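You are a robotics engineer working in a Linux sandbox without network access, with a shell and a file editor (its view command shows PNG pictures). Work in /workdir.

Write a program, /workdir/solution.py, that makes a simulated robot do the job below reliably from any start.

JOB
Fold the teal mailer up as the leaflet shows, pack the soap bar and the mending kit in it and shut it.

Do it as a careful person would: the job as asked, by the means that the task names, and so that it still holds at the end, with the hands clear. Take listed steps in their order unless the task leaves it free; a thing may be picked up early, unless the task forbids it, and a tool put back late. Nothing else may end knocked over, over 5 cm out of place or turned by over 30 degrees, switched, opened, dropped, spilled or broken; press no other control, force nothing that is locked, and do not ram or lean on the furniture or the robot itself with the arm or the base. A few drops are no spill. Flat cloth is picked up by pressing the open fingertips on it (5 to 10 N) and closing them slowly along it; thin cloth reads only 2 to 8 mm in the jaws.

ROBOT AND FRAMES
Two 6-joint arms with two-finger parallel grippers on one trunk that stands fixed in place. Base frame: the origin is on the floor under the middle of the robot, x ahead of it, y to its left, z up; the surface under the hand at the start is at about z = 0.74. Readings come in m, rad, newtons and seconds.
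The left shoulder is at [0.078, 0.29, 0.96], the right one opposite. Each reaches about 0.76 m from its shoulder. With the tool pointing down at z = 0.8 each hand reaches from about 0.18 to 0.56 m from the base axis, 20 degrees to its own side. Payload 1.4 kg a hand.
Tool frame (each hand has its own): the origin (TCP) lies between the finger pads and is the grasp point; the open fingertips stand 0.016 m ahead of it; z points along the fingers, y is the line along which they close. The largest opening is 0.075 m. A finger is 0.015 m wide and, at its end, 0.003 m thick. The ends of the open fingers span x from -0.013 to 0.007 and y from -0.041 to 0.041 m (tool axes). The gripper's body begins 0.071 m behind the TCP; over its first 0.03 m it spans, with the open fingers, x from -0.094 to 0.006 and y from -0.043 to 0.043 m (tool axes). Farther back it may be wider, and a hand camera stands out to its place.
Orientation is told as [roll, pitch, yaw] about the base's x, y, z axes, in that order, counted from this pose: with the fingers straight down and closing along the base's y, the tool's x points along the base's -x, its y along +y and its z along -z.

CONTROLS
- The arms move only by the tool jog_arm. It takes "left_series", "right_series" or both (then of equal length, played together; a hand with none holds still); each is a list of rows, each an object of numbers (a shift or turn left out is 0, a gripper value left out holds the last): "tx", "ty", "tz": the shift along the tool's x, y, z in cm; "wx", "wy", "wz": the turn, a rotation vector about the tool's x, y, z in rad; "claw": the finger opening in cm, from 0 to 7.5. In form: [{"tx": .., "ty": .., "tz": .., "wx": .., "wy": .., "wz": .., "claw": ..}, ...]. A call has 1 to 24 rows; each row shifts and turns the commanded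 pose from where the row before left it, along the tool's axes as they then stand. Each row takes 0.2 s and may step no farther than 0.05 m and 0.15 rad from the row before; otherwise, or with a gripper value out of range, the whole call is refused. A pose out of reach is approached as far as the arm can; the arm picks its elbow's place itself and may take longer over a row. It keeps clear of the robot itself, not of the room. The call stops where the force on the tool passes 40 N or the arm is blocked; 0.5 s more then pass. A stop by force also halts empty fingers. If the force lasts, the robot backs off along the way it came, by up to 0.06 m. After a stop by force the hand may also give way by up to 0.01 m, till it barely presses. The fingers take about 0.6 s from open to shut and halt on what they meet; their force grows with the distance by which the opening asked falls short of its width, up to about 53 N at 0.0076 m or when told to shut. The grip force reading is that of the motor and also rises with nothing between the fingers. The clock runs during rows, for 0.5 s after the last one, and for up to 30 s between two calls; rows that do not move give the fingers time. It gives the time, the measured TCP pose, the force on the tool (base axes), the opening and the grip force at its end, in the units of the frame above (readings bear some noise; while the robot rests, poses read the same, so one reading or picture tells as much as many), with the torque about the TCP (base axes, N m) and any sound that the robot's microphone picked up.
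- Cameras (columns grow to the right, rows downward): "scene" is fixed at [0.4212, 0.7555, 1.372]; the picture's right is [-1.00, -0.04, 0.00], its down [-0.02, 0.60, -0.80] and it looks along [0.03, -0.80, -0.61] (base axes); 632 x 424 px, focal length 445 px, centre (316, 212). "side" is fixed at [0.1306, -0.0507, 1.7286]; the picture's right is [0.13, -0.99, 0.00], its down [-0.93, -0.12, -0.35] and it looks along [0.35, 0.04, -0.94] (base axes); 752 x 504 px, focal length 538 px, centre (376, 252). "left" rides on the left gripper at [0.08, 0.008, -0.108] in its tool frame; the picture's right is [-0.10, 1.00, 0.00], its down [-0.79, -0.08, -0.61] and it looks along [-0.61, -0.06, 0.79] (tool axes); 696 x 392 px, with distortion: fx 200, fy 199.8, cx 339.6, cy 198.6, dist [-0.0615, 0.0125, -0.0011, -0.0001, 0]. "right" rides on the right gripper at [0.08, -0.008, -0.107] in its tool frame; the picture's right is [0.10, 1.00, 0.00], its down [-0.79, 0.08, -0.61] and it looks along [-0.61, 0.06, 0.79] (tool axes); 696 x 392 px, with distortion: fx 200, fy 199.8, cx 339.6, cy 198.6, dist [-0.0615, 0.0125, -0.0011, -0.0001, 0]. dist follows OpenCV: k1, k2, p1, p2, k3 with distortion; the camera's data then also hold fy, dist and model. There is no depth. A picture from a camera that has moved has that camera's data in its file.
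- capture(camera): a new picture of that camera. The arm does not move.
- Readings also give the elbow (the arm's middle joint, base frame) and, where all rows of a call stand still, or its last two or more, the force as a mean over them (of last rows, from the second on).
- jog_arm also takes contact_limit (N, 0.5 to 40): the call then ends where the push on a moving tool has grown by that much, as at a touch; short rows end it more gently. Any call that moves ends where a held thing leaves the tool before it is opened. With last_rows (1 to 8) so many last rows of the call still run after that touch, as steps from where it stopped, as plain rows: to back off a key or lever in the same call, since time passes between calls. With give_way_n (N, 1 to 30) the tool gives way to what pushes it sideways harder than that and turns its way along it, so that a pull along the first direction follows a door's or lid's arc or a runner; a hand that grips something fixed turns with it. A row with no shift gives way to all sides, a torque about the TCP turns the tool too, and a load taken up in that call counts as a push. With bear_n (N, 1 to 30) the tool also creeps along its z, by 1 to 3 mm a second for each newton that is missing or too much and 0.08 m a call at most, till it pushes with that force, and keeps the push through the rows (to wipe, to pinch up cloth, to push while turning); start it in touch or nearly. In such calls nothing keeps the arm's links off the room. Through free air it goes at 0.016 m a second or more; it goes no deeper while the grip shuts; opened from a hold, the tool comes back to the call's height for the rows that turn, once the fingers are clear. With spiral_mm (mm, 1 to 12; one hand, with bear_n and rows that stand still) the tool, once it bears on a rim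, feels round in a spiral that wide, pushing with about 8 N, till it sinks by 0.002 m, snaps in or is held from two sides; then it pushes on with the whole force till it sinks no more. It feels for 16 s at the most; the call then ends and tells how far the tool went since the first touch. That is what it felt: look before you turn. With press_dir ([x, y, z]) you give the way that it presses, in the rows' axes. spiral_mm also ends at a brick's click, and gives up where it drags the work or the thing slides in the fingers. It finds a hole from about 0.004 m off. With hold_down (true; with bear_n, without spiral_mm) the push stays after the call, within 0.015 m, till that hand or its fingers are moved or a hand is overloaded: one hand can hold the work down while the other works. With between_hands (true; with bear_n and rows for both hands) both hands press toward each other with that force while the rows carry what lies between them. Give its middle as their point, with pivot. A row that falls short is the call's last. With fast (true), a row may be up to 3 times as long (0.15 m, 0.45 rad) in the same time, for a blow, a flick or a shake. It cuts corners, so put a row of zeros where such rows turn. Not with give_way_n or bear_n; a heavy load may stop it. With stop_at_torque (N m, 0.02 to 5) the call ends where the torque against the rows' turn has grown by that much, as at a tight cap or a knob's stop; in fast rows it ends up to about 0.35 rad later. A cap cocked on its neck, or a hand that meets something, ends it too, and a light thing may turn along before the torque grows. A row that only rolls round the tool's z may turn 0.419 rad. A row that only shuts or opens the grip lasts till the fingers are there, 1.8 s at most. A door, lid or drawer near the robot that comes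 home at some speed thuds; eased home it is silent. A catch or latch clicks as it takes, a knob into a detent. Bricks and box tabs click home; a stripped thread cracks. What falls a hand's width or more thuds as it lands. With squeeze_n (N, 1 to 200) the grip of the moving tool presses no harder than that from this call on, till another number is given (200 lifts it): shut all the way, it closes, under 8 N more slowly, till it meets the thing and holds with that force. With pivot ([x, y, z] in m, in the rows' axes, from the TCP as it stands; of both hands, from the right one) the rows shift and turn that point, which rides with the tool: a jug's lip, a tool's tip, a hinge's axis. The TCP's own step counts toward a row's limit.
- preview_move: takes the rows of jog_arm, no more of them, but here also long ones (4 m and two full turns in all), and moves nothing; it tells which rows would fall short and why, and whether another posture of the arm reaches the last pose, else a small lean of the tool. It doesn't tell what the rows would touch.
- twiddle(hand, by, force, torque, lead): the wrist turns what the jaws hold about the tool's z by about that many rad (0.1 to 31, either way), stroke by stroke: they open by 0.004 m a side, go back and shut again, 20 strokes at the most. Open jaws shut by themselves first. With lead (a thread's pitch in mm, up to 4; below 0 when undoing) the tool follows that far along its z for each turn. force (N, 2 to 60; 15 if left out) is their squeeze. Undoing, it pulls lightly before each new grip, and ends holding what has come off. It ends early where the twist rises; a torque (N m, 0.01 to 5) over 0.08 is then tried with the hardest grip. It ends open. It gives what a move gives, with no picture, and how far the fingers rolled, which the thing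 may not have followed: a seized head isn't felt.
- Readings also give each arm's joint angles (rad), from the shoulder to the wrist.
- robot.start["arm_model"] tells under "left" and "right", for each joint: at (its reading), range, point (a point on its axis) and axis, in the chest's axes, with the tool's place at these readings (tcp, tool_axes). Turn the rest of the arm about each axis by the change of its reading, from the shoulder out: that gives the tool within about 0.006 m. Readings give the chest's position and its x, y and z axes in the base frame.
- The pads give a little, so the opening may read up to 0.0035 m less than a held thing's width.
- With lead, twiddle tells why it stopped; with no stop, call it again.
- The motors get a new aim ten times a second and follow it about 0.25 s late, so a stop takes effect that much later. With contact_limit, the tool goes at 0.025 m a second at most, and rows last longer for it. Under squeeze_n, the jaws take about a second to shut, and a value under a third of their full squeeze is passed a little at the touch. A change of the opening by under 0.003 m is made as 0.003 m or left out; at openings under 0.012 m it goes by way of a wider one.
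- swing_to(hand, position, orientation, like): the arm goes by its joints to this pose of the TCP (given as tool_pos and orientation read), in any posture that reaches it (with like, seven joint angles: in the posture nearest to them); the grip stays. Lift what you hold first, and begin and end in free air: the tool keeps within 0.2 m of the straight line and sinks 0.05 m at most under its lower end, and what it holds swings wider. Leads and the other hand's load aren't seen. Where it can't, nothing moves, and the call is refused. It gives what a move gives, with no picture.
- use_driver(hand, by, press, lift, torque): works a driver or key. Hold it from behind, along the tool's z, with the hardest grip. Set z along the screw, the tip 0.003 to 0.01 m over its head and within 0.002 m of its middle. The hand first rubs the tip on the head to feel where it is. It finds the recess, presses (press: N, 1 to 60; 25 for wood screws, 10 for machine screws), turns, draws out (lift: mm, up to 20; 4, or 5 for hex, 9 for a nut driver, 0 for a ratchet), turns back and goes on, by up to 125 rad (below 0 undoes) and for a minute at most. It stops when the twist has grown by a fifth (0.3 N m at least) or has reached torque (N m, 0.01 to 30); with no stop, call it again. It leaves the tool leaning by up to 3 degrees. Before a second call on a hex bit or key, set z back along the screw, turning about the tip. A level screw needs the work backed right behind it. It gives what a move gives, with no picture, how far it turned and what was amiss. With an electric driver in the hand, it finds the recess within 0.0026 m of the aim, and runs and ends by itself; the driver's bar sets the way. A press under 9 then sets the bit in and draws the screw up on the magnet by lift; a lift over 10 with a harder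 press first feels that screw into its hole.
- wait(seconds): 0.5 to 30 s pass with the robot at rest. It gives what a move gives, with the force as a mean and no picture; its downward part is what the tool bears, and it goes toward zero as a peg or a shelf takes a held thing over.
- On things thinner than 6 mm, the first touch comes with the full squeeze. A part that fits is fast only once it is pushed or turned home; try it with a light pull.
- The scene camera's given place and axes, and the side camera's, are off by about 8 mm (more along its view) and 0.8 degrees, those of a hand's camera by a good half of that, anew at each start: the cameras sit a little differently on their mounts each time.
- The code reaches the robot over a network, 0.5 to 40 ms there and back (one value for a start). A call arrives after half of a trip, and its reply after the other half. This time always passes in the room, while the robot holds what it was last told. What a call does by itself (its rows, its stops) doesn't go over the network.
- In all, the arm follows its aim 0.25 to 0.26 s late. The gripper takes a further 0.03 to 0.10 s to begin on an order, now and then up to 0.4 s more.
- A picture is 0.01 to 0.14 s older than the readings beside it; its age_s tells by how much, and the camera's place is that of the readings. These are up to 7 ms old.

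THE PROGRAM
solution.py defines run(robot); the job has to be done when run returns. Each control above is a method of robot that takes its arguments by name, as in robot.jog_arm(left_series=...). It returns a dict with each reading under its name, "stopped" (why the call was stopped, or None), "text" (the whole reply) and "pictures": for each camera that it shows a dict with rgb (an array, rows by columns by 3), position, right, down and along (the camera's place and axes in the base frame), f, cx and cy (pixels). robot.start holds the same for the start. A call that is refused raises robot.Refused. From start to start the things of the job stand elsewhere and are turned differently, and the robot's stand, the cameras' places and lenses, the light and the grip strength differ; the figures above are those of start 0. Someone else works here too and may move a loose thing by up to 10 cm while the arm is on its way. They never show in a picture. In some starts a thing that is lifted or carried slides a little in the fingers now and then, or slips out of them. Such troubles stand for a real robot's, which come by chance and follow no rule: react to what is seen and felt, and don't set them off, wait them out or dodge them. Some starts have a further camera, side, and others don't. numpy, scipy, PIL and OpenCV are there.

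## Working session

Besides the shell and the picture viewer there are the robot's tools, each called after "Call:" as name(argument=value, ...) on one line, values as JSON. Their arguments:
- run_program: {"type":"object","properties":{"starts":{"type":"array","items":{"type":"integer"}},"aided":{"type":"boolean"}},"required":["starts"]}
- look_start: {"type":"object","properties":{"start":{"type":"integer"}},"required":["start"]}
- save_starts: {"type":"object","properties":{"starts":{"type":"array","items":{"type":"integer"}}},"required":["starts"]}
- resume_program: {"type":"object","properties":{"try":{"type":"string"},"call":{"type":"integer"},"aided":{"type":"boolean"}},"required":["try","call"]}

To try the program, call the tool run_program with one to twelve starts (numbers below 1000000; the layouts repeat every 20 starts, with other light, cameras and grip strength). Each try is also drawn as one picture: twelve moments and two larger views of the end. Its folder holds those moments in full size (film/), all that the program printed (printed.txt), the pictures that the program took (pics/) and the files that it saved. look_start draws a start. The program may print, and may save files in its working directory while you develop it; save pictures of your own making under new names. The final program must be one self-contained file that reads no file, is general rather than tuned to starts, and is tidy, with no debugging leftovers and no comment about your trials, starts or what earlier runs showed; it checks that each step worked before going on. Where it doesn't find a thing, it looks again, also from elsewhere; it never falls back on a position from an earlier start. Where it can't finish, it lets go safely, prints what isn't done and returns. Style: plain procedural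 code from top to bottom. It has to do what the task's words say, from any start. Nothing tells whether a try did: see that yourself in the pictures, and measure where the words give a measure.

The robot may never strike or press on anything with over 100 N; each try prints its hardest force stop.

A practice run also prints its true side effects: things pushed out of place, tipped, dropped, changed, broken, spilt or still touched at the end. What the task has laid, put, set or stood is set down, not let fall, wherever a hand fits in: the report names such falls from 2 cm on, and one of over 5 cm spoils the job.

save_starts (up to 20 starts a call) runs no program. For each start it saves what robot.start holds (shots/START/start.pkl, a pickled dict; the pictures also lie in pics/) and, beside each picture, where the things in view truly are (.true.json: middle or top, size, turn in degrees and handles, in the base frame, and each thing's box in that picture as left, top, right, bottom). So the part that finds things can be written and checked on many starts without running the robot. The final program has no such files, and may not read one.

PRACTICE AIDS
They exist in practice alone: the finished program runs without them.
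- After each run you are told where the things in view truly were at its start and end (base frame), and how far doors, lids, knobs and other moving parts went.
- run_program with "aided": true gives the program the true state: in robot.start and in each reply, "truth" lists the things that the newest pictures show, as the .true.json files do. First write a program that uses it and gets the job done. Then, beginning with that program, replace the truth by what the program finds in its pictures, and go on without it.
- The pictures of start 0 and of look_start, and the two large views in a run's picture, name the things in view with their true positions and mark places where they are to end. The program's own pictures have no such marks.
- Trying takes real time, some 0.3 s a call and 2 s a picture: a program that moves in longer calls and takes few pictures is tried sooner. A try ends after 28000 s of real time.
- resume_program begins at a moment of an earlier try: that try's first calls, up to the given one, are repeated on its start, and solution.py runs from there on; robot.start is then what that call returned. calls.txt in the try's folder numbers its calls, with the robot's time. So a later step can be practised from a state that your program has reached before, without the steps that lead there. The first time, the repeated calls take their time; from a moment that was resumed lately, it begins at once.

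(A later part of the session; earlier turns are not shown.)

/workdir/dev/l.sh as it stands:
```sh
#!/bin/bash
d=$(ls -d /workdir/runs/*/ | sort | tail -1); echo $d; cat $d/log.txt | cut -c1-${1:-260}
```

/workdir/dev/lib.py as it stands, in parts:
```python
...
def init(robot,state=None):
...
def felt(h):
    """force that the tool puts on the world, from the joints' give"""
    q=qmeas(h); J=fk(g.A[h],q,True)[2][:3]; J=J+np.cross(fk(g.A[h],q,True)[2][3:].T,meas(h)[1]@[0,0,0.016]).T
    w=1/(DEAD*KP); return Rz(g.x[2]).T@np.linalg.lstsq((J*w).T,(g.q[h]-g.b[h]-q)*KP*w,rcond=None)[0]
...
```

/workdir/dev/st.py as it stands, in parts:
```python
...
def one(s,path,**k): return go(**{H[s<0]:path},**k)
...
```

Call:
resume_program(try="071_start0", call=241, aided=true)

```text
start 0: the program ran to its end; ended at 444 s after 10 calls; force stops 0; side effects: care soap is still touched; mailer flap is still touched; picture: runs/073_start0/film.png
truly, at the start (base frame, m): teal mailer middle [0.369, -0.019, 0.741], turned -100.0 degrees; soap bar middle [0.449, 0.33, 0.749], turned 41.0 degrees; teal mailer inside top [0.373, -0.02, 0.743], turned -100.0 degrees; mending kit middle [0.491, -0.334, 0.749], turned -180.0 degrees; teal mailer right outer wall middle [0.347, -0.137, 0.741], turned to -0.0 degrees (shut 90.0, open 0.0); teal mailer right front ear middle [0.266, -0.111, 0.741], turned to -0.0 degrees (shut 90.0, open 0.0); teal mailer right wall top middle [0.341, -0.171, 0.741], turned to 0.0 degrees (shut 90.0, open 0.0); teal mailer right inner wall middle [0.335, -0.205, 0.741], turned to 0.0 degrees (shut 90.0, open 0.0); teal mailer left front ear middle [0.306, 0.103, 0.741], turned to -0.0 degrees (shut 90.0, open 0.0); teal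 mailer right back ear middle [0.432, -0.141, 0.741], turned to 0.0 degrees (shut 90.0, open 0.0); teal mailer front wall middle [0.285, -0.004, 0.741], turned to 0.0 degrees (shut 90.0, open 0.0); teal mailer left wall top middle [0.397, 0.133, 0.741], turned to 0.0 degrees (shut 90.0, open 0.0); teal mailer left outer wall middle [0.391, 0.099, 0.741], turned to -0.0 degrees (shut 90.0, open 0.0); teal mailer left inner wall middle [0.403, 0.167, 0.741], turned to 0.0 degrees (shut 90.0, open 0.0); teal mailer back wall middle [0.453, -0.035, 0.741], turned to -0.0 degrees (shut 90.0, open 0.0); teal mailer right lid wing middle [0.518, -0.148, 0.741], turned to 0.0 degrees (shut 90.0, open 0.0)
truly, at the end (base frame, m): teal mailer middle [0.401, -0.002, 0.741], turned -91.0 degrees; soap bar middle [0.409, 0.025, 0.752], turned -1.0 degrees; teal mailer inside top [0.405, -0.002, 0.743], turned -91.0 degrees; mending kit middle [0.406, -0.035, 0.752], turned -180.0 degrees; teal mailer left inner wall middle [0.402, 0.079, 0.775], turned to 97.8 degrees (shut 90.0, open 0.0); teal mailer front wall middle [0.347, -0.002, 0.773], turned to 89.6 degrees (shut 90.0, open 0.0); teal mailer left outer wall middle [0.402, 0.086, 0.773], turned to 89.6 degrees (shut 90.0, open 0.0); teal mailer left wall top middle [0.402, 0.083, 0.805], turned to 81.4 degrees (shut 90.0, open 0.0); teal mailer tuck flap middle [0.444, -0.003, 0.933], turned to 35.0 degrees (shut 90.0, open 0.0); teal mailer back wall middle [0.455, -0.003, 0.773], turned to 90.6 degrees (shut 90.0, open 0.0); teal mailer left lid wing middle [0.435, 0.073, 0.858], turned to 92.2 degrees (shut 90.0, open 0.0); teal mailer right lid wing middle [0.433, -0.079, 0.858], turned to 91.6 degrees (shut 90.0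, open 0.0); teal mailer lid middle [0.457, -0.003, 0.857], turned to -3.1 degrees (shut 90.0, open 0.0); teal mailer right inner wall middle [0.4, -0.084, 0.774], turned to 96.8 degrees (shut 90.0, open 0.0); teal mailer right wall top middle [0.4, -0.088, 0.805], turned to 82.5 degrees (shut 90.0, open 0.0); teal mailer right outer wall middle [0.4, -0.091, 0.773], turned to 89.6 degrees (shut 90.0, open 0.0)
truly, parts that move: teal mailer right outer wall turns from 90 (shut) to 0 (open) degrees: -0 at the start, -0 to 89.6 on the way, 89.6 at the end; teal mailer right front ear turns from 90 (shut) to 0 (open) degrees: -0 at the start, -0 to -0 on the way, -0 at the end; teal mailer right wall top turns from 90 (shut) to 0 (open) degrees: 0 at the start, 0 to 82.5 on the way, 82.5 at the end; teal mailer right inner wall turns from 90 (shut) to 0 (open) degrees: 0 at the start, 0 to 97.3 on the way, 96.8 at the end; teal mailer left front ear turns from 90 (shut) to 0 (open) degrees: -0 at the start, -0 to -0 on the way, -0 at the end; teal mailer right back ear turns from 90 (shut) to 0 (open) degrees: 0 at the start, 0 to 89.5 on the way, 89.5 at the end; teal mailer front wall turns from 90 (shut) to 0 (open) degrees: 0 at the start, 0 to 89.6 on the way, 89.6 at the end; teal mailer left wall top turns from 90 (shut) to 0 (open) degrees: 0 at the start, 0 to 81.4 on the way, 81.4 at the end
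```

```bash
cd /workdir; dev/l.sh 230 | sed -E 's/ [LR](o|t|i|fe|be)=[0-9]+//g'
```

```text
/workdir/runs/073_start0/
(35, 'body/f-1') (46, 'body/g1')
#242 over R35,-48,209 e0,0,0 F0,0,0 | F=90 B=90 lid=3 tuck=41 Lw=92 Rw=92 B+lid~92 | b 1,0,1 y-1 t0
#243 (2, 45) R21,-52,195 e-2,-4,-6 F0,0,-1 | F=90 B=90 lid=6 tuck=42 Lw=92 Rw=92 B+lid~96 | b 1,0,1 y-1 t0
#244 (0, 60) R14,-62,177 e-5,-14,-17 F0,0,-3 | F=90 B=90 lid=14 tuck=50 Lw=92 Rw=92 B+lid~104 | b 1,-1,1 y-1 t0
#245 (-3, 80) R20,-65,165 e0,-17,-18 F1,0,-5 | F=90 B=90 lid=19 tuck=41 Lw=92 Rw=92 B+lid~109 | b 1,0,1 y-1 t0
#246 (-8, 100) R27,-69,137 e0,-21,-34 F0,0,-4 | F=90 B=91 lid=22 tuck=38 Lw=92 Rw=92 B+lid~112 | b 1,0,1 y-1 t0 the left wrist leant on something, up to 6 N
#247 (-14, 120) R32,-76,118 e-6,-28,-41 F0,0,-4 | F=90 B=91 lid=23 Lw=92 Rw=92 B+lid~114 | b 1,0,1 y-1 t0
#248 (-20, 138) R36,-82,98 e-15,-34,-49 F-1,1,-6 | F=90 B=91 lid=25 Lw=92 Rw=92 B+lid~116 | b 1,0,1 y-1 t0
#249 snap scene  F=90 B=91 lid=25 Lw=92 Rw=92 B+lid~116 | b 1,0,1 y-1 t0
#250 ease R26,-49,207 e-1,-1,-2 F0,0,1 | F=90 B=91 lid=-3 tuck=35 Lw=92 Rw=92 B+lid~88 | b 1,0,1 y-1 t0
#251 snap scene  F=90 B=91 lid=-3 tuck=35 Lw=92 Rw=92 B+lid~88 | b 1,0,1 y-1 t0
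```

View /workdir/v/m0.png

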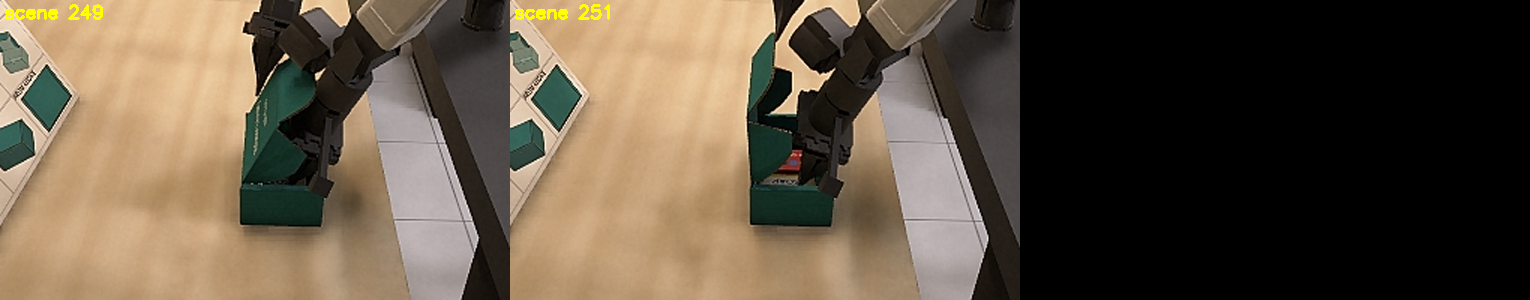

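```bash
cd /workdir; cat > solution.py <<'E'
import sys; sys.path.insert(0,'/workdir/dev')
from st import *
def run(robot):
    init(robot,('071_start0',241)); s=-1
    for R,o in((T(s,0,15),0),(T(s,40,15),0)):
        Q=lambda v,z,f=0,t=0:W([-20,-v,z],R,o,(0,-t,-f))
        one(s,[Q(240,150),Q(230,20)],quiet=True); one(s,[Q(230,0),Q(230,0,8)],v=30,tag='on')
        for v in(250,270,290): one(s,Q(v,0,8,6),v=20,tag='out'); log(felt('right'))
        for v in(250,220,190): one(s,Q(v,0,8,-6),v=20,tag='in'); log(felt('right'))
        one(s,[Q(190,0),Q(200,40)],quiet=True)
E
```

```text
(no output)
```

Call:
resume_program(try="071_start0", call=241, aided=true)

```text
start 0: the program ran to its end; ended at 465 s after 15 calls; force stops 1, the hardest at 40 N; side effects: care soap is still touched; picture: runs/074_start0/film.png
truly, at the start (base frame, m): teal mailer middle [0.369, -0.019, 0.741], turned -100.0 degrees; soap bar middle [0.449, 0.33, 0.749], turned 41.0 degrees; teal mailer inside top [0.373, -0.02, 0.743], turned -100.0 degrees; mending kit middle [0.491, -0.334, 0.749], turned -180.0 degrees; teal mailer right outer wall middle [0.347, -0.137, 0.741], turned to -0.0 degrees (shut 90.0, open 0.0); teal mailer right front ear middle [0.266, -0.111, 0.741], turned to -0.0 degrees (shut 90.0, open 0.0); teal mailer right wall top middle [0.341, -0.171, 0.741], turned to 0.0 degrees (shut 90.0, open 0.0); teal mailer right inner wall middle [0.335, -0.205, 0.741], turned to 0.0 degrees (shut 90.0, open 0.0); teal mailer left front ear middle [0.306, 0.103, 0.741], turned to -0.0 degrees (shut 90.0, open 0.0); teal mailer right back ear middle [0.432, -0.141, 0.741], turned to 0.0 degrees (shut 90.0, open 0.0); teal mailer front wall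 middle [0.285, -0.004, 0.741], turned to 0.0 degrees (shut 90.0, open 0.0); teal mailer left wall top middle [0.397, 0.133, 0.741], turned to 0.0 degrees (shut 90.0, open 0.0); teal mailer left outer wall middle [0.391, 0.099, 0.741], turned to -0.0 degrees (shut 90.0, open 0.0); teal mailer left inner wall middle [0.403, 0.167, 0.741], turned to 0.0 degrees (shut 90.0, open 0.0); teal mailer back wall middle [0.453, -0.035, 0.741], turned to -0.0 degrees (shut 90.0, open 0.0); teal mailer right lid wing middle [0.518, -0.148, 0.741], turned to 0.0 degrees (shut 90.0, open 0.0)
truly, at the end (base frame, m): teal mailer middle [0.402, -0.003, 0.741], turned -91.0 degrees; soap bar middle [0.411, 0.024, 0.752], turned -1.0 degrees; teal mailer inside top [0.406, -0.003, 0.743], turned -91.0 degrees; mending kit middle [0.406, -0.035, 0.752], turned -180.0 degrees; teal mailer left inner wall middle [0.403, 0.079, 0.775], turned to 98.2 degrees (shut 90.0, open 0.0); teal mailer front wall middle [0.348, -0.002, 0.773], turned to 89.6 degrees (shut 90.0, open 0.0); teal mailer left outer wall middle [0.403, 0.086, 0.773], turned to 89.6 degrees (shut 90.0, open 0.0); teal mailer left wall top middle [0.403, 0.082, 0.805], turned to 81.0 degrees (shut 90.0, open 0.0); teal mailer back wall middle [0.456, -0.003, 0.773], turned to 89.6 degrees (shut 90.0, open 0.0); teal mailer left lid wing middle [0.432, 0.073, 0.856], turned to 92.2 degrees (shut 90.0, open 0.0); teal mailer lid middle [0.454, -0.003, 0.857], turned to 2.6 degrees (shut 90.0, open 0.0); teal mailer right inner wall middle [0.401, -0.084, 0.774], turned to 97.2 degrees (shut 90.0, open 0.0); teal mailer right wall top middle [0.401, -0.088, 0.805], turned to 82.0 degrees (shut 90.0, open 0.0); teal mailer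 right outer wall middle [0.401, -0.091, 0.773], turned to 89.6 degrees (shut 90.0, open 0.0); teal mailer right back ear middle [0.431, -0.088, 0.772], turned to 89.5 degrees (shut 90.0, open 0.0); teal mailer right lid wing middle [0.43, -0.08, 0.856], turned to 91.5 degrees (shut 90.0, open 0.0)
truly, parts that move: teal mailer right outer wall turns from 90 (shut) to 0 (open) degrees: -0 at the start, -0 to 89.6 on the way, 89.6 at the end; teal mailer right front ear turns from 90 (shut) to 0 (open) degrees: -0 at the start, -0 to -0 on the way, -0 at the end; teal mailer right wall top turns from 90 (shut) to 0 (open) degrees: 0 at the start, 0 to 82 on the way, 82 at the end; teal mailer right inner wall turns from 90 (shut) to 0 (open) degrees: 0 at the start, 0 to 97.3 on the way, 97.2 at the end; teal mailer left front ear turns from 90 (shut) to 0 (open) degrees: -0 at the start, -0 to -0 on the way, -0 at the end; teal mailer right back ear turns from 90 (shut) to 0 (open) degrees: 0 at the start, 0 to 89.5 on the way, 89.5 at the end; teal mailer front wall turns from 90 (shut) to 0 (open) degrees: 0 at the start, 0 to 89.6 on the way, 89.6 at the end; teal mailer left wall top turns from 90 (shut) to 0 (open) degrees: 0 at the start, 0 to 81 on the way, 81 at the end
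```

```bash
cd /workdir; dev/l.sh 50
```

```text
/workdir/runs/074_start0/
#243 on R-23,-231,0 e-3,-1,0 F0,0,-9 | F=90 B=90 l
#244 out R-22,-245,1 e-2,6,1 F0,-7,-8 | F=90 B=90 
[ 0.  -7.1 -7.9]
#245 out R-22,-260,1 e-2,10,1 F0,-8,-7 | F=90 B=90
[ 0.  -8.  -7.3]
#246 out R-21,-281,1 e-1,9,1 F0,-8,-9 | F=90 B=90 
[ 0.1 -7.8 -8.5]
#247 in R-22,-263,1 e-2,-13,1 F1,9,-10 | F=90 B=90
[  0.6   8.5 -10.1]
#248 in R-23,-238,1 e-3,-18,1 F1,9,-11 | F=90 B=90
[  0.7   9.3 -11. ]
#249 in R-25,-209,0 e-5,-19,0 F1,9,-11 | F=90 B=90
[  0.6   9.4 -11.3]
#252 on R-23,-231,0 e-3,-1,0 F1,1,-8 | F=90 B=90 l
#253 out R-21,-247,0 e-1,3,0 F0,-6,-9 | F=90 B=90 
[ 0.3 -6.4 -9. ]
#254 out R-22,-267,0 e-2,3,0 F0,-7,-8 | F=90 B=90 
[ 0.3 -6.8 -8.1]
#255 out R-22,-287,0 e-2,3,0 F0,-7,-8 | F=90 B=90 
[ 0.2 -6.7 -8.4]
#256 in R-21,-272,5 e-1,-22,5 F6,19,-21 | F=90 B=9
stopped in row 11 (right hand): the force on the t
```

```bash
cd /workdir; ls dev runs | head -120; wc -l dev/*.py; cat dev/lib.py
```

```text
dev:
__pycache__
fit.py
fric.py
fric2.py
geo.py
kin.py
l.sh
lib.py
r1.py
r2.py
r3.py
r4.py
r5.py
r6.py
r7.py
r8.py
reach.py
st.py
top.py
util.py

runs:
002_start0
003_start0
004_start0
005_start0
006_start0
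007_start0
008_start0
009_start0
010_start0
011_start0
012_start0
013_start0
014_start0
015_start0
016_start0
017_start0
018_start0
019_start0
020_start0
021_start0
022_start0
023_start0
024_start0
025_start0
026_start0
027_start0
028_start0
029_start0
030_start0
031_start0
032_start0
033_start0
034_start0
035_start0
036_start0
037_start0
038_start0
039_start0
040_start0
041_start0
042_start0
043_start0
044_start0
045_start0
046_start0
047_start0
048_start0
049_start0
050_start0
051_start0
052_start0
053_start0
054_start0
055_start0
056_start0
057_start0
058_start0
059_start0
060_start0
061_start0
062_start0
063_start0
064_start0
065_start0
066_start0
067_start0
068_start0
069_start0
070_start0
071_start0
072_start0
073_start0
074_start0
   66 dev/fit.py
   17 dev/fric.py
    8 dev/fric2.py
   91 dev/geo.py
   25 dev/kin.py
  240 dev/lib.py
   11 dev/r1.py
   12 dev/r2.py
   14 dev/r3.py
   17 dev/r4.py
   10 dev/r5.py
   13 dev/r6.py
   30 dev/r7.py
    9 dev/r8.py
   26 dev/reach.py
  285 dev/st.py
   17 dev/top.py
   27 dev/util.py
  918 total
import numpy as np, cv2, pickle, time, os
from scipy.spatial.transform import Rotation as Rot
from kin import *
import fit as F
from util import proj
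np.set_printoptions(suppress=True,linewidth=200,precision=1)
DOWN=np.diag([-1.,1,-1]); H=('left','right'); D=np.radians
class G: pass
g=G()
def log(*a):
    with open('log.txt','a') as f: print(*a,file=f)
def rv(v): return Rot.from_rotvec(v).as_matrix()
def vec(R): return Rot.from_matrix(R).as_rotvec()
def rz(a): return rv([0,0,a])
def Rx(a): return rv([D(a),0,0])
def Ry(a): return rv([0,D(a),0])
def Rz(a): return rv([0,0,D(a)])
def unit(v): v=np.asarray(v,float); return v/np.linalg.norm(v)
def meas(h,r=None):
    r=r or g.r
    return np.array(r[h+'_tool_pos']), Rot.from_euler('xyz',r[h+'_orientation']).as_matrix()@DOWN
def qmeas(h): return ik(g.A[h],*meas(h),np.array(g.r[h+'_joint angles'])[IDX])[0]
KEEP=('A','q','claw','r','truth','x','S','C','n','seen','qd','b','F')
def init(robot,state=None):
    g.robot=robot; g.pics=[]
    if robot is not None: cv2.imwrite("/workdir/v/m0.png",np.zeros((8,8,3),np.uint8))
    if state:
        st=pickle.load(open(f'/workdir/runs/{state[0]}/state_{state[1]}.pkl','rb'))
        for k in st: setattr(g,k,st[k])
        if 'qd' not in st: g.qd={h:qmeas(h) for h in H}; g.b={h:g.q[h]-g.qd[h] for h in H}; g.F={h:np.zeros(6) for h in H}
        return
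    g.r=robot.start; g.n=0; g.truth={}; note(g.r)
    g.A={h:arm(g.r,h) for h in H}; g.q={h:qmeas(h) for h in H}; g.claw={h:75 for h in H}
    g.qd=dict(g.q); g.b={h:np.zeros(6) for h in H}; g.F={h:np.zeros(6) for h in H}
    t=g.truth['teal mailer']; g.x=np.zeros(37); g.x[:3]=t['centre'][0]*1000,t['centre'][1]*1000,t['yaw']+90
    g.S=np.diag(np.r_[[1,1,.5],2*([1.2]*6+[5]*3+[.5]*3+[.8]*3+[1.]*2)]**2)
    g.C={}
    for h in H:
        p=g.r['pictures'][h]; tp,tR=meas(h); m=F.mount(p,tp,tR,g.r[h+'_opening'])
        g.C[h]=(m[0],m[1]+m[2])
def save():
    d={k:getattr(g,k) for k in KEEP}; d['r']={k:v for k,v in g.r.items() if k not in('pictures',)}
    pickle.dump(d,open(f'state_{g.n}.pkl','wb'))
def note(r):
    g.seen=set()
    for t in r.get('truth',[]) or []:
        n=t['name'].replace('teal mailer ',''); g.truth[n]=t; g.seen.add(n)
SH={'front wall':'F','back wall':'B','lid':'lid','tuck flap':'tuck'}
for s,S in (('left','L'),('right','R')):
    for a,b in (('outer wall','o'),('wall top','t'),('inner wall','i'),('front ear','fe'),('back ear','be'),('lid wing','w')): SH[s+' '+a]=S+b
def angles():
    s=' '.join(f"{SH[n]}={g.truth[n]['now']:.0f}" for n in SH if n in g.seen and abs(g.truth[n]['now'])>=1)
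    for k,ears,sg in (('F','front ear',-1),('B','back ear',1),('B+lid','lid wing',1)):
        e=[(S,g.truth[n+' '+ears]) for n,S in(('left',1),('right',-1)) if n+' '+ears in g.seen]
        if e and not any(SH[n]==k for n in g.seen if n in SH):
            a=Rz(g.x[2]).T@np.array(e[0][1]['axis'])*e[0][0]; a=np.degrees(np.arctan2(sg*a[2],a[0]))
            if abs(a)>=1: s+=f" {k}~{a:.0f}"
    if 'teal mailer' in g.seen:
        t=g.truth['teal mailer']; p=Rz(g.x[2]).T@(np.array(t['centre'])*1000-[g.x[0],g.x[1],740])
        s+=f" | b {p[0]:.0f},{p[1]:.0f},{p[2]:.0f} y{t['yaw']+90-g.x[2]:.0f} t{t['tilt']}"
    return s
def par(h,x=None):
    x=g.x if x is None else x
    return x[3:20] if h=='left' else x[20:37]
def sag(h,q):
    p,R,J,pt,_=fk(g.A[h],q,True); c=p+R@[-0.04,0,-0.11]
    s=np.zeros(6)
    for i in (3,4): s[i]=0.75*J[3:,i]@np.cross(c-pt[i],[0,0,-8.8])
    return s
def q2M(h,q,x=None):
    x=g.x if x is None else x; y=par(h,x)
    p,R=fk(g.A[h],q+D(y[:6]+sag(h,q))); M=Rz(x[2])
    B=rv(D([y[15],y[16],0])); o=g.A[h]['pt'][0]*1000
    return M.T@(o+B@(p*1000-o)+y[6:9]-[x[0],x[1],740]),M.T@B@R
def M2q(h,pose,q0):
    y=par(h); M=Rz(g.x[2])
    B=rv(D([y[15],y[16],0])); o=g.A[h]['pt'][0]*1000
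    q,e=ik(g.A[h],(o+B.T@(M@pose[0]+[g.x[0],g.x[1],740]-y[6:9]-o))/1000,B.T@M@pose[1],q0)
    return np.clip(q-D(y[:6]+sag(h,q)),g.A[h]['rng'][:,0]+0.01,g.A[h]['rng'][:,1]-0.01),e
def camM(h,q,x=None):
    p,R=q2M(h,q,x); y=par(h,x)
    return R@rv(D(y[9:12]))@g.C[h][0], p+R@(g.C[h][1]+y[12:15])
def now(h): return q2M(h,qmeas(h))
def cmd(h): return q2M(h,g.q[h])
def frame(z,y=None,x=None):
    z=unit(z)
    if y is not None: x=unit(np.cross(y,z)); y=np.cross(z,x)
    else: y=unit(np.cross(z,x)); x=np.cross(y,z)
    return np.stack([x,y,z],1)
TIP=(0,0,16)
def P(p,R,tip=TIP): return np.asarray(p,float)-R@np.asarray(tip,float),R
def at(pose,tip=TIP): return pose[0]+pose[1]@np.asarray(tip,float)
def call(name,**k):
    r=getattr(g.robot,name)(**k); g.n+=1; note(r)
    if 'left_tool_pos' in r: g.r=r
    return r
def interp(a,b,t): return a[0]+(b[0]-a[0])*t, a[1]@rv(vec(a[1].T@b[1])*t)
KP=np.array([75,72,75,10,10,10.]); DEAD=D([0.22,0.85,0.7,0.47,0.42,0.27])
def W(p,R,o=None,F=(0,0,0),tip=TIP):
    """waypoint: TCP place, axes, opening, wrench about the TCP"""
    r=R@np.asarray(tip,float); F=np.asarray(F,float)
    return (np.asarray(p,float)-r,R,o,np.r_[F,np.cross(r,F)/1000])
def full(w,h): return (w[0],w[1],w[2] if len(w)>2 and w[2] is not None else None,w[3] if len(w)>3 else np.zeros(6))
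def des(h): return q2M(h,g.qd[h])+(g.claw[h],g.F[h])
def jcmd(h,q,Fw,b):
    J=fk(g.A[h],q,True)[2]; M=Rz(g.x[2])
    return np.clip(q+J.T@np.r_[M@Fw[:3],M@Fw[3:]]/KP+b,g.A[h]['rng'][:,0]+0.005,g.A[h]['rng'][:,1]-0.005)
def go(left=None,right=None,v=150,w=0.7,lc=None,rc=None,tag='',hold=0,quiet=False,**kw):
    paths={h:([p] if isinstance(p,tuple) else list(p)) for h,p in zip(H,(left,right)) if p is not None}
    for h,c in zip(H,(lc,rc)):
        if c is not None:
            g.claw[h]=c
            if h not in paths: paths[h]=[des(h)]
    n=max(len(p) for p in paths.values())
    for h in paths: paths[h]=[full(x,h) for x in paths[h]+[paths[h][-1]]*(n-len(paths[h]))]
    seq={h:[] for h in paths}; cur={h:des(h) for h in paths}
    for i in range(n):
        k=1
        for h in paths:
            a,b=cur[h],paths[h][i]; q1,e=M2q(h,b,g.qd[h])
            k=max(k,np.linalg.norm(b[0]-a[0])/min(v*0.2,34),np.linalg.norm(vec(a[1].T@b[1]))/min(w*0.2,0.11),np.linalg.norm(b[3][:3]-a[3][:3])/3,abs(q1-g.qd[h]).max()/(w*0.2))
        k=int(np.ceil(k-1e-6))
        for h in paths:
            a,b=cur[h],paths[h][i]; c0=g.claw[h]; c1=c0 if b[2] is None else b[2]
            for j in range(k):
                t=(j+1)/k; q,e=M2q(h,interp(a,b,t),g.qd[h])
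                if e>0.004: log('UNREACHABLE',h,i,e,np.degrees(q)); raise SystemExit
                g.b[h]=np.clip(g.b[h]+6*(q-g.qd[h]),-DEAD,DEAD); g.qd[h]=q; g.F[h]=a[3]+(b[3]-a[3])*t
                seq[h].append((jcmd(h,q,g.F[h],g.b[h]),c0+(c1-c0)*t))
            cur[h]=b; g.claw[h]=c1
    for h in seq: seq[h]+=[seq[h][-1]]*hold
    return play(seq,tag,quiet,**kw)
def play(seq,tag='',quiet=False,**kw):
    import re
    N=len(next(iter(seq.values()))); s=0
    while s<N:
        args={}
        for h in seq:
            rows=[]; a=fk(g.A[h],g.q[h])
            for qq,c in seq[h][s:s+24]:
                b=fk(g.A[h],qq); t=a[1].T@(b[0]-a[0])*100; w_=vec(a[1].T@b[1])
                row=dict(tx=t[0],ty=t[1],tz=t[2],wx=w_[0],wy=w_[1],wz=w_[2],claw=c/10)
                rows.append({k:float(x) for k,x in row.items()}); a=b; g.q[h]=qq
            args[h+'_series']=rows
        r=call('jog_arm',**args,**kw)
        extra=[l for l in r['text'].split('\n') if not l.startswith(('time','left_','right_','chest','left joints','right joints','stops so'))]
        if (not quiet and s+24>=N) or extra: report(tag,list(seq),extra)
        if r['stopped'] and 'left the tool' in r['stopped']:
            k=s+int(re.search(r'row (\d+)',r['text']).group(1))-1
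            for h in H:
                if h not in seq: seq[h]=[(g.q[h],g.claw[h])]*N
                g.q[h]=qmeas(h); q1,c=seq[h][k]
                seq[h]=[(g.q[h]+(q1-g.q[h])*t/5,c) for t in(1,2,3,4)]+seq[h][k:]
            N=N-k+4; s=0; continue
        save(); s+=24
        if r['stopped'] or any('short' in l or 'reach' in l for l in extra): log(*extra); raise SystemExit
    return r
def felt(h):
    """force that the tool puts on the world, from the joints' give"""
    q=qmeas(h); J=fk(g.A[h],q,True)[2][:3]; J=J+np.cross(fk(g.A[h],q,True)[2][3:].T,meas(h)[1]@[0,0,0.016]).T
    w=1/(DEAD*KP); return Rz(g.x[2]).T@np.linalg.lstsq((J*w).T,(g.q[h]-g.b[h]-q)*KP*w,rcond=None)[0]
def report(tag='',hands=H,extra=()):
    s=f"#{g.n} {tag}"
    for h in hands:
        p=at(now(h)); e=p-at(des(h)); Fo=felt(h)
        c=lambda v:','.join(str(int(round(x))) for x in v)
        s+=f" {h[0].upper()}{c(p)} e{c(e)} F{c(Fo)}"+(f" o{g.r[h+'_opening']*1000:.1f}" if 0.3<g.r[h+'_opening']*1000<74 else '')
    log(' '.join((s+' | '+angles()).split()),*[e[:110] for e in extra])
def snap(*cams,tag='',show=True):
    for c in cams:
        r=call('capture',camera=c); p=r['pictures'][c]
        pickle.dump(dict(pic=p,cam=c,r={k:v for k,v in g.r.items() if k not in('pictures','text')},truth=r.get('truth'),tag=tag),open(f'pic_{g.n:03d}.pkl','wb'))
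        im=p['rgb']
        if c not in H:
            q=proj(p,(np.array([g.x[0],g.x[1],780])+Rz(g.x[2])@[40,0,0])/1000); x=int(np.clip(q[0]-170,0,im.shape[1]-340)); y=int(np.clip(q[1]-110,0,im.shape[0]-200))
            im=im[y:y+200,x:x+340]
        else: im=im[:320,70:620]
        if show: g.pics.append((c,f'{g.n} {tag}',im))
    if show: log(f'#{g.n} snap',*cams,tag,angles()); montage()
    save(); return p
def montage(cols=3):
    w,h=510,300; ims=[]
    for c,t,im in g.pics:
        im=cv2.resize(im,(w,h),interpolation=cv2.INTER_CUBIC).copy(); cv2.putText(im,c+' '+t,(4,18),0,0.6,(255,255,0),2); ims.append(im)
    for k in range(0,len(ims),12):
        a=ims[k:k+12]
        while len(a)%cols: a.append(0*ims[0])
        cv2.imwrite(f'/workdir/v/m{k//12}.png',np.vstack([np.hstack(a[i:i+cols]) for i in range(0,len(a),cols)])[...,::-1])
PN=F.samples(F.half)
def look(h,show=False,update=True,sel=None,rads=(25,15,8,4,2,2)):
    p=snap(h,show=show); q=qmeas(h); R0,t0=camM(h,q)
    Pp,Nn=PN
    if sel is not None: k=sel(Pp); Pp,Nn=Pp[k],Nn[k]
    R,t,n,m=F.fit(p,R0,t0,Pp,Nn,rads)
    y=par(h); Rt=R@(rv(D(y[9:12]))@g.C[h][0]).T; pose=(t-Rt@(g.C[h][1]+y[12:15]),Rt)
    def res(x):
        Rc,tc=camM(h,q,x); a=Rc.T@(at(q2M(h,q,x))-tc)
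        return np.r_[t+R@a-(tc+Rc@a),np.degrees(vec(R@Rc.T))]
    e=res(g.x); log(f'#{g.n} look {h} n={n} m={m:.2f} err',e)
    a=at(pose)-t; B=np.zeros((6,6)); B[:3,:3]=np.cross(np.eye(3),a).T/100; B[:3,3:]=np.eye(3); B[3:,:3]=np.eye(3)*0.573; Cv=B@F.fit.cov@B.T
    if update and m<0.3:
        x0=g.x.copy(); x=x0.copy()
        for _ in range(2):
            e=res(x); J=np.stack([(e-res(x+d*0.01))/0.01 for d in np.eye(37)],1)
            K=g.S@J.T@np.linalg.inv(J@g.S@J.T+np.diag([.4,.4,.2,.02,.02,.02])+Cv); x=x0+K@(e+J@(x-x0))
        g.S=g.S-K@J@g.S; g.x=x; save()
    return pose
def shift(pose,d): return (pose[0]+np.asarray(d,float),pose[1])
def turn(pose,c,R): c=np.asarray(c,float); return (c+R@(pose[0]-c),R@pose[1])+tuple(pose[2:3])
def settle(h,pose,n=2,tol=0.7,tip=TIP,**k):
    go(**{h:pose},**k)
    for _ in range(n):
        a=now(h); e=at(pose,tip)-at(a,tip); dR=pose[1]@a[1].T
        if np.abs(e).max()<tol: break
        c=cmd(h); go(**{h:P(at(c,tip)+e,dR@c[1],tip)},hold=1,quiet=True)
def calibrate():
    for a,b,ya,t in ((-40,190,-20,10),(50,140,70,-20),(-10,120,0,-30),(20,170,-50,0)):
        go(left=P([a,b,90],Rx(t)@Rz(-ya)@DOWN),right=P([a,-b,90],Rx(-t)@Rz(ya)@DOWN),hold=2,quiet=True)
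        look('left'); look('right')

def tips(h):
    p=now(h); o=g.r[h+'_opening']*500+2
    return at(p,(0,-o,16)),at(p,(0,o,16))
def rep(h): log('   -y',tips(h)[0],'+y',tips(h)[1],'grip',g.r[h+'_grip_force'])

SG={'left':1,'right':-1}
def both(f,**k): return go(left=f(1),right=f(-1),**k)
def T(s,tilt=0,pitch=0,yaw=0): return Rx(-s*tilt)@Ry(-pitch)@Rz(s*yaw)@DOWN
def sync():
    t=g.truth['teal mailer']; q=dict(g.q); a=t['yaw']+90
    ax=[g.truth[k]['axis'] for k in ('front wall',) if k in g.seen]
    g.x[:3]=t['centre'][0]*1000,t['centre'][1]*1000,a; save()
def up(d=25,hands=H,**k): go(**{h:shift(now(h),[0,0,d]) for h in hands},quiet=True,**k)
def sd(a): return np.sin(D(a))
def cd(a): return np.cos(D(a))

def resync(h):
    p,R=fk(g.A[h],g.q[h]); q7=list(map(float,np.insert(g.q[h],2,0)))
    t=g.r['time']; r=call('swing_to',hand=h,position=list(map(float,p)),orientation=list(map(float,Rot.from_matrix(R@DOWN.T).as_euler('xyz'))),like=q7)
    report(f'swing {r["time"]-t:.1f}s',[h],[l for l in r['text'].split('\n') if not l.startswith(('time','left_','right_','chest','left joints','right joints','stops so'))]); save()
```

```bash
cd /workdir; cat dev/geo.py; cat dev/util.py dev/kin.py; cat dev/l.sh; cat solution.py
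```

```text
from lib import *
from scipy.spatial import ConvexHull
import itertools
def box(x,y,z): return np.array(list(itertools.product(x,y,z)),float)
def gripper(o,s):
    a=o/2; parts={}
    for k in (1,-1):
        parts[f'f{k}']=np.vstack([box((-9,6),(k*a,k*(a+3)),(16,)),box((-22,6),(k*a,k*(a+8)),(-12,))])
        parts[f'g{k}']=np.vstack([box((-22,6),(k*a,k*(a+8)),(-12,)),box((-92,6),(k*a,k*(a+17)),(-60,-71))])
    parts['body']=box((-94,6),(-43,43),(-71,-101))
    parts['wrist']=np.array([[-44+33*cd(t),33*sd(t),z] for t in range(0,360,45) for z in(-101,-220)])
    parts['cam']=box((72,102),(8*s-14,8*s+14),(-103,-135))
    parts['stick']=np.vstack([box((0,),(-12,12),(-122,-132)),box((80,),(8*s-8,8*s+8),(-122,-132))])
    return parts
def hexa(pts): return np.array(pts,float)
def panels(a):
    """name -> (outline in flat coordinates, R, t)"""
    def hinge(par,p,ax,deg):
        R0,t0=par; R=rv(D(deg)*np.array(ax,float)); p=np.array(p,float)
        return R0@R,R0@(p-R@p)+t0
    I=(np.eye(3),np.zeros(3)); A=lambda k:a.get(k,0); out={}
    def add(k,poly,fr): out[k]=(np.array([(u,v,1.5) for u,v in poly]),*fr); return fr
    rect=lambda u0,u1,v0,v1:[(u0,v0),(u1,v0),(u1,v1),(u0,v1)]
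    add('base',rect(-54,54,-88,88),I)
    f=add('F',rect(-116.5,-54,-85,85),hinge(I,(-54,0,1.5),(0,1,0),A('F')))
    b=add('B',rect(54,117,-85,85),hinge(I,(54,0,1.5),(0,-1,0),A('B')))
    l=add('lid',rect(117,222,-77,77),hinge(b,(117,0,1.5),(0,-1,0),A('lid')))
    add('tuck',[(222,-72.5),(259,-72.5),(273,-67),(279,-53),(279,53),(273,67),(259,72.5),(222,72.5)],hinge(l,(222,0,1.5),(0,-1,0),A('tuck')))
    for s,S in((1,'L'),(-1,'R')):
        m=lambda p:[(u,s*v) for u,v in p]; ax=(s,0,0)
        ear=[(58,85),(114,85),(113.5,110),(99,135),(61,135),(58,132)]
        add(S+'be',m(ear),hinge(b,(0,s*85,1.5),ax,A(S+'be')))
        add(S+'fe',m([(-u,v) for u,v in ear]),hinge(f,(0,s*85,1.5),ax,A(S+'fe')))
        add(S+'w',m([(120,77),(124.5,95),(132,105),(143,115),(164,131),(197,131),(215.5,77)]),hinge(l,(0,s*77,1.5),ax,A(S+'w')))
        o=add(S+'o',m(rect(-55.5,55.5,88,151.4)),hinge(I,(0,s*88,1.5),ax,A(S+'o')))
        t=add(S+'t',m(rect(-52,52,151.4,158)),hinge(o,(0,s*151.4,1.5),ax,A(S+'t')))
        add(S+'i',m([(-51.5,158),(51.5,158),(48.5,220),(-48.5,220)]),hinge(t,(0,s*158,1.5),ax,A(S+'i')))
    return out
def cloud(a,step=4):
    out={}
    for k,(poly,R,t) in panels(a).items():
        lo,hi=poly.min(0),poly.max(0); U,V=np.meshgrid(np.linspace(lo[0],hi[0],int((hi[0]-lo[0])/step)+2),np.linspace(lo[1],hi[1],int((hi[1]-lo[1])/step)+2))
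        p=np.c_[U.ravel(),V.ravel()]; eq=ConvexHull(poly[:,:2]).equations; p=p[(p@eq[:,:2].T+eq[:,2]).max(1)<0.01]
        out[k]=np.c_[p,np.full(len(p),1.5)]@R.T+t
    return out
def clear(pose,o,s,a,lim=12):
    res=[]; m={}; C=cloud(a)
    for n,v in gripper(o,s).items():
        w=v@pose[1].T+pose[0]; eq=ConvexHull(w).equations
        if w[:,2].min()<lim and n[0]!='f': res.append(f'{n}/table {w[:,2].min():.0f}')
        for k,p in C.items():
            d=(p@eq[:,:3].T+eq[:,3]).max(1).min()-1.5
            if d<lim: m[n[0] if n[0] in 'fg' else n,k]=min(d,m.get((n[0] if n[0] in 'fg' else n,k),99))
    return ', '.join(res+[f'{n}/{k} {d:.0f}' for (n,k),d in m.items()])
def apart(pl,ol,pr,or_):
    best=(1e9,'')
    for n,v in gripper(ol,1).items():
        w=v@pl[1].T+pl[0]
        for m,x in gripper(or_,-1).items():
            y=x@pr[1].T+pr[0]; dd=(w[:,None]-y[None]).reshape(-1,3); d=ConvexHull(dd).equations[:,3].max()
            best=min(best,(round(d),n+'/'+m))
    return best
def lean(s,deg,az,spin=0):
    """wrist leans by deg toward azimuth az (0: to the robot, 90: outward); spin turns it about its own axis"""
    return Rz(-s*az)@Ry(-deg)@Rz(s*(az+spin))@DOWN
def shelf(pose,o,s,x0):
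    best=1e9
    for n,v in gripper(o,s).items():
        w=v@pose[1].T+pose[0]; w=np.vstack([w]+[(w[:,None]*t+w[None]*(1-t)).reshape(-1,3) for t in(.25,.5)])
        best=min(best,np.maximum(w[:,0]+x0-155,w[:,2]-122).min())
    return round(best)
def check(h,w,a,x0s=(330,420),other=None,tag='',lim=6):
    from reach import solve
    s=SG[h]; o=w[2] or 0; r=[]
    for x0 in x0s:
        q,e=solve(h,w,x0); sh=shelf(w,o,s,x0)
        r.append(f"{x0}:"+('X' if e>1e-3 else ','.join(f'{x:.0f}' for x in np.degrees(q)[2:]))+(f' SHELF{sh}' if sh<15 else ''))
    ap='' if other is None else apart(*((w,o,other,other[2] or 0) if s>0 else (other,other[2] or 0,w,o)))
    print(tag,*r,'|',clear(w,o,s,a,lim),ap if ap and ap[0]<70 else '')
if __name__=='__main__':
    from util import *
    ims=[]
    for run,n in (('024_start0',28),('024_start0',45),('024_start0',39)):
        d=pickle.load(open(f'/workdir/runs/{run}/pic_{n:03d}.pkl','rb')); init(None,(run,n)); p=d['pic']; im=cv2.resize(p['rgb'],None,fx=3,fy=3,interpolation=cv2.INTER_CUBIC)
        for h in H:
            pose=now(h)
            for k,v in gripper(g.r[h+'_opening']*1000,SG[h]).items():
                w=((v@pose[1].T+pose[0])@Rz(g.x[2]).T+[g.x[0],g.x[1],740])/1000; q=(proj(p,w)*3+1).astype(np.int32)
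                cv2.polylines(im,[cv2.convexHull(q)],True,(255,0,0),1)
        ims.append(im[200:900,700:1400])
    cv2.imwrite('/workdir/v/t.png',np.hstack(ims[:2])[...,::-1])
import json,glob,pickle,numpy as np,cv2
def truth(s):
    T={}
    for f in glob.glob(f'/workdir/shots/{s}/pics/*.true.json'):
        for t in json.load(open(f))['things']: T[t['name']]=t
    return T
def start(s): return pickle.load(open(f'/workdir/shots/{s}/start.pkl','rb'))
def proj(p,P):
    d=np.asarray(P)-p['position']
    x=d@p['right'];y=d@p['down'];z=d@p['along']
    x=x/z;y=y/z
    if 'dist' in p:
        k1,k2,p1,p2,k3=p['dist'];r2=x*x+y*y;g=1+k1*r2+k2*r2*r2+k3*r2**3
        x,y=x*g+2*p1*x*y+p2*(r2+2*x*x),y*g+p1*(r2+2*y*y)+2*p2*x*y
    return np.stack([p['f']*x+p['cx'],p.get('fy',p['f'])*y+p['cy']],-1)
def mframe(T):
    c=np.array(T['teal mailer']['centre'])
    a=np.radians(T['teal mailer']['yaw']+90)
    if 'teal mailer left inner wall' in T and 'teal mailer right inner wall' in T:
        d=np.array(T['teal mailer left inner wall']['handles'][0])-T['teal mailer right inner wall']['handles'][0]
        a=np.arctan2(d[1],d[0])-np.pi/2
    return c,a
def rect(p,c,a,z=0.7425,res=0.0005,u=(-0.16,0.32),v=(-0.26,0.26)):
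    U,V=np.meshgrid(np.arange(u[1],u[0],-res),np.arange(v[1],v[0],-res),indexing='ij')
    P=np.stack([c[0]+U*np.cos(a)-V*np.sin(a),c[1]+U*np.sin(a)+V*np.cos(a),0*U+z],-1)
    q=proj(p,P).astype(np.float32)
    return cv2.remap(p['rgb'],q[...,0],q[...,1],cv2.INTER_CUBIC)
import numpy as np
from scipy.spatial.transform import Rotation as Rot
IDX=[0,1,3,4,5,6]
def rod(a,t):
    K=np.array([[0,-a[2],a[1]],[a[2],0,-a[0]],[-a[1],a[0],0]]); return np.eye(3)+np.sin(t)*K+(1-np.cos(t))*K@K
def arm(st,h):
    m=st['arm_model'][h]; C=np.array(st['chest position'])
    ax=np.array(m['axis'])[IDX]; ax/=np.linalg.norm(ax,axis=1)[:,None]
    return dict(at=np.array(m['at'])[IDX],pt=np.array(m['point'])[IDX]+C,ax=ax,p=np.array(m['tcp'])+C,R=Rot.from_matrix(np.array(m['tool_axes']).T).as_matrix(),rng=np.array(m['range'])[IDX])
def fk(A,q,full=False):
    R=np.eye(3);t=np.zeros(3);ax=[];pt=[];fr=[]
    for i in range(6):
        ax.append(R@A['ax'][i]);pt.append(R@A['pt'][i]+t)
        Q=rod(A['ax'][i],q[i]-A['at'][i]); t=t+R@(A['pt'][i]-Q@A['pt'][i]); R=R@Q; fr.append((R,t))
    p=R@A['p']+t; Rt=R@A['R']
    if not full: return p,Rt
    ax=np.array(ax);pt=np.array(pt)
    return p,Rt,np.vstack([np.cross(ax,p-pt).T,ax.T]),pt,fr
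def ik(A,p,R,q=None,it=40):
    q=np.array(A['at'] if q is None else q,float)
    for _ in range(it):
        a,B,J,_,_=fk(A,q,True); e=np.r_[p-a,Rot.from_matrix(R@B.T).as_rotvec()]
        if abs(e).max()<1e-5: break
        d=np.linalg.solve(J.T@J+1e-4*np.eye(6),J.T@e); q=np.clip(q+d*min(1,0.4/abs(d).max()),A['rng'][:,0],A['rng'][:,1])
    return q,np.linalg.norm(e[:3])+0.2*np.linalg.norm(e[3:])
#!/bin/bash
d=$(ls -d /workdir/runs/*/ | sort | tail -1); echo $d; cat $d/log.txt | cut -c1-${1:-260}
import sys; sys.path.insert(0,'/workdir/dev')
from st import *
def run(robot):
    init(robot,('071_start0',241)); s=-1
    for R,o in((T(s,0,15),0),(T(s,40,15),0)):
        Q=lambda v,z,f=0,t=0:W([-20,-v,z],R,o,(0,-t,-f))
        one(s,[Q(240,150),Q(230,20)],quiet=True); one(s,[Q(230,0),Q(230,0,8)],v=30,tag='on')
        for v in(250,270,290): one(s,Q(v,0,8,6),v=20,tag='out'); log(felt('right'))
        for v in(250,220,190): one(s,Q(v,0,8,-6),v=20,tag='in'); log(felt('right'))
        one(s,[Q(190,0),Q(200,40)],quiet=True)
```

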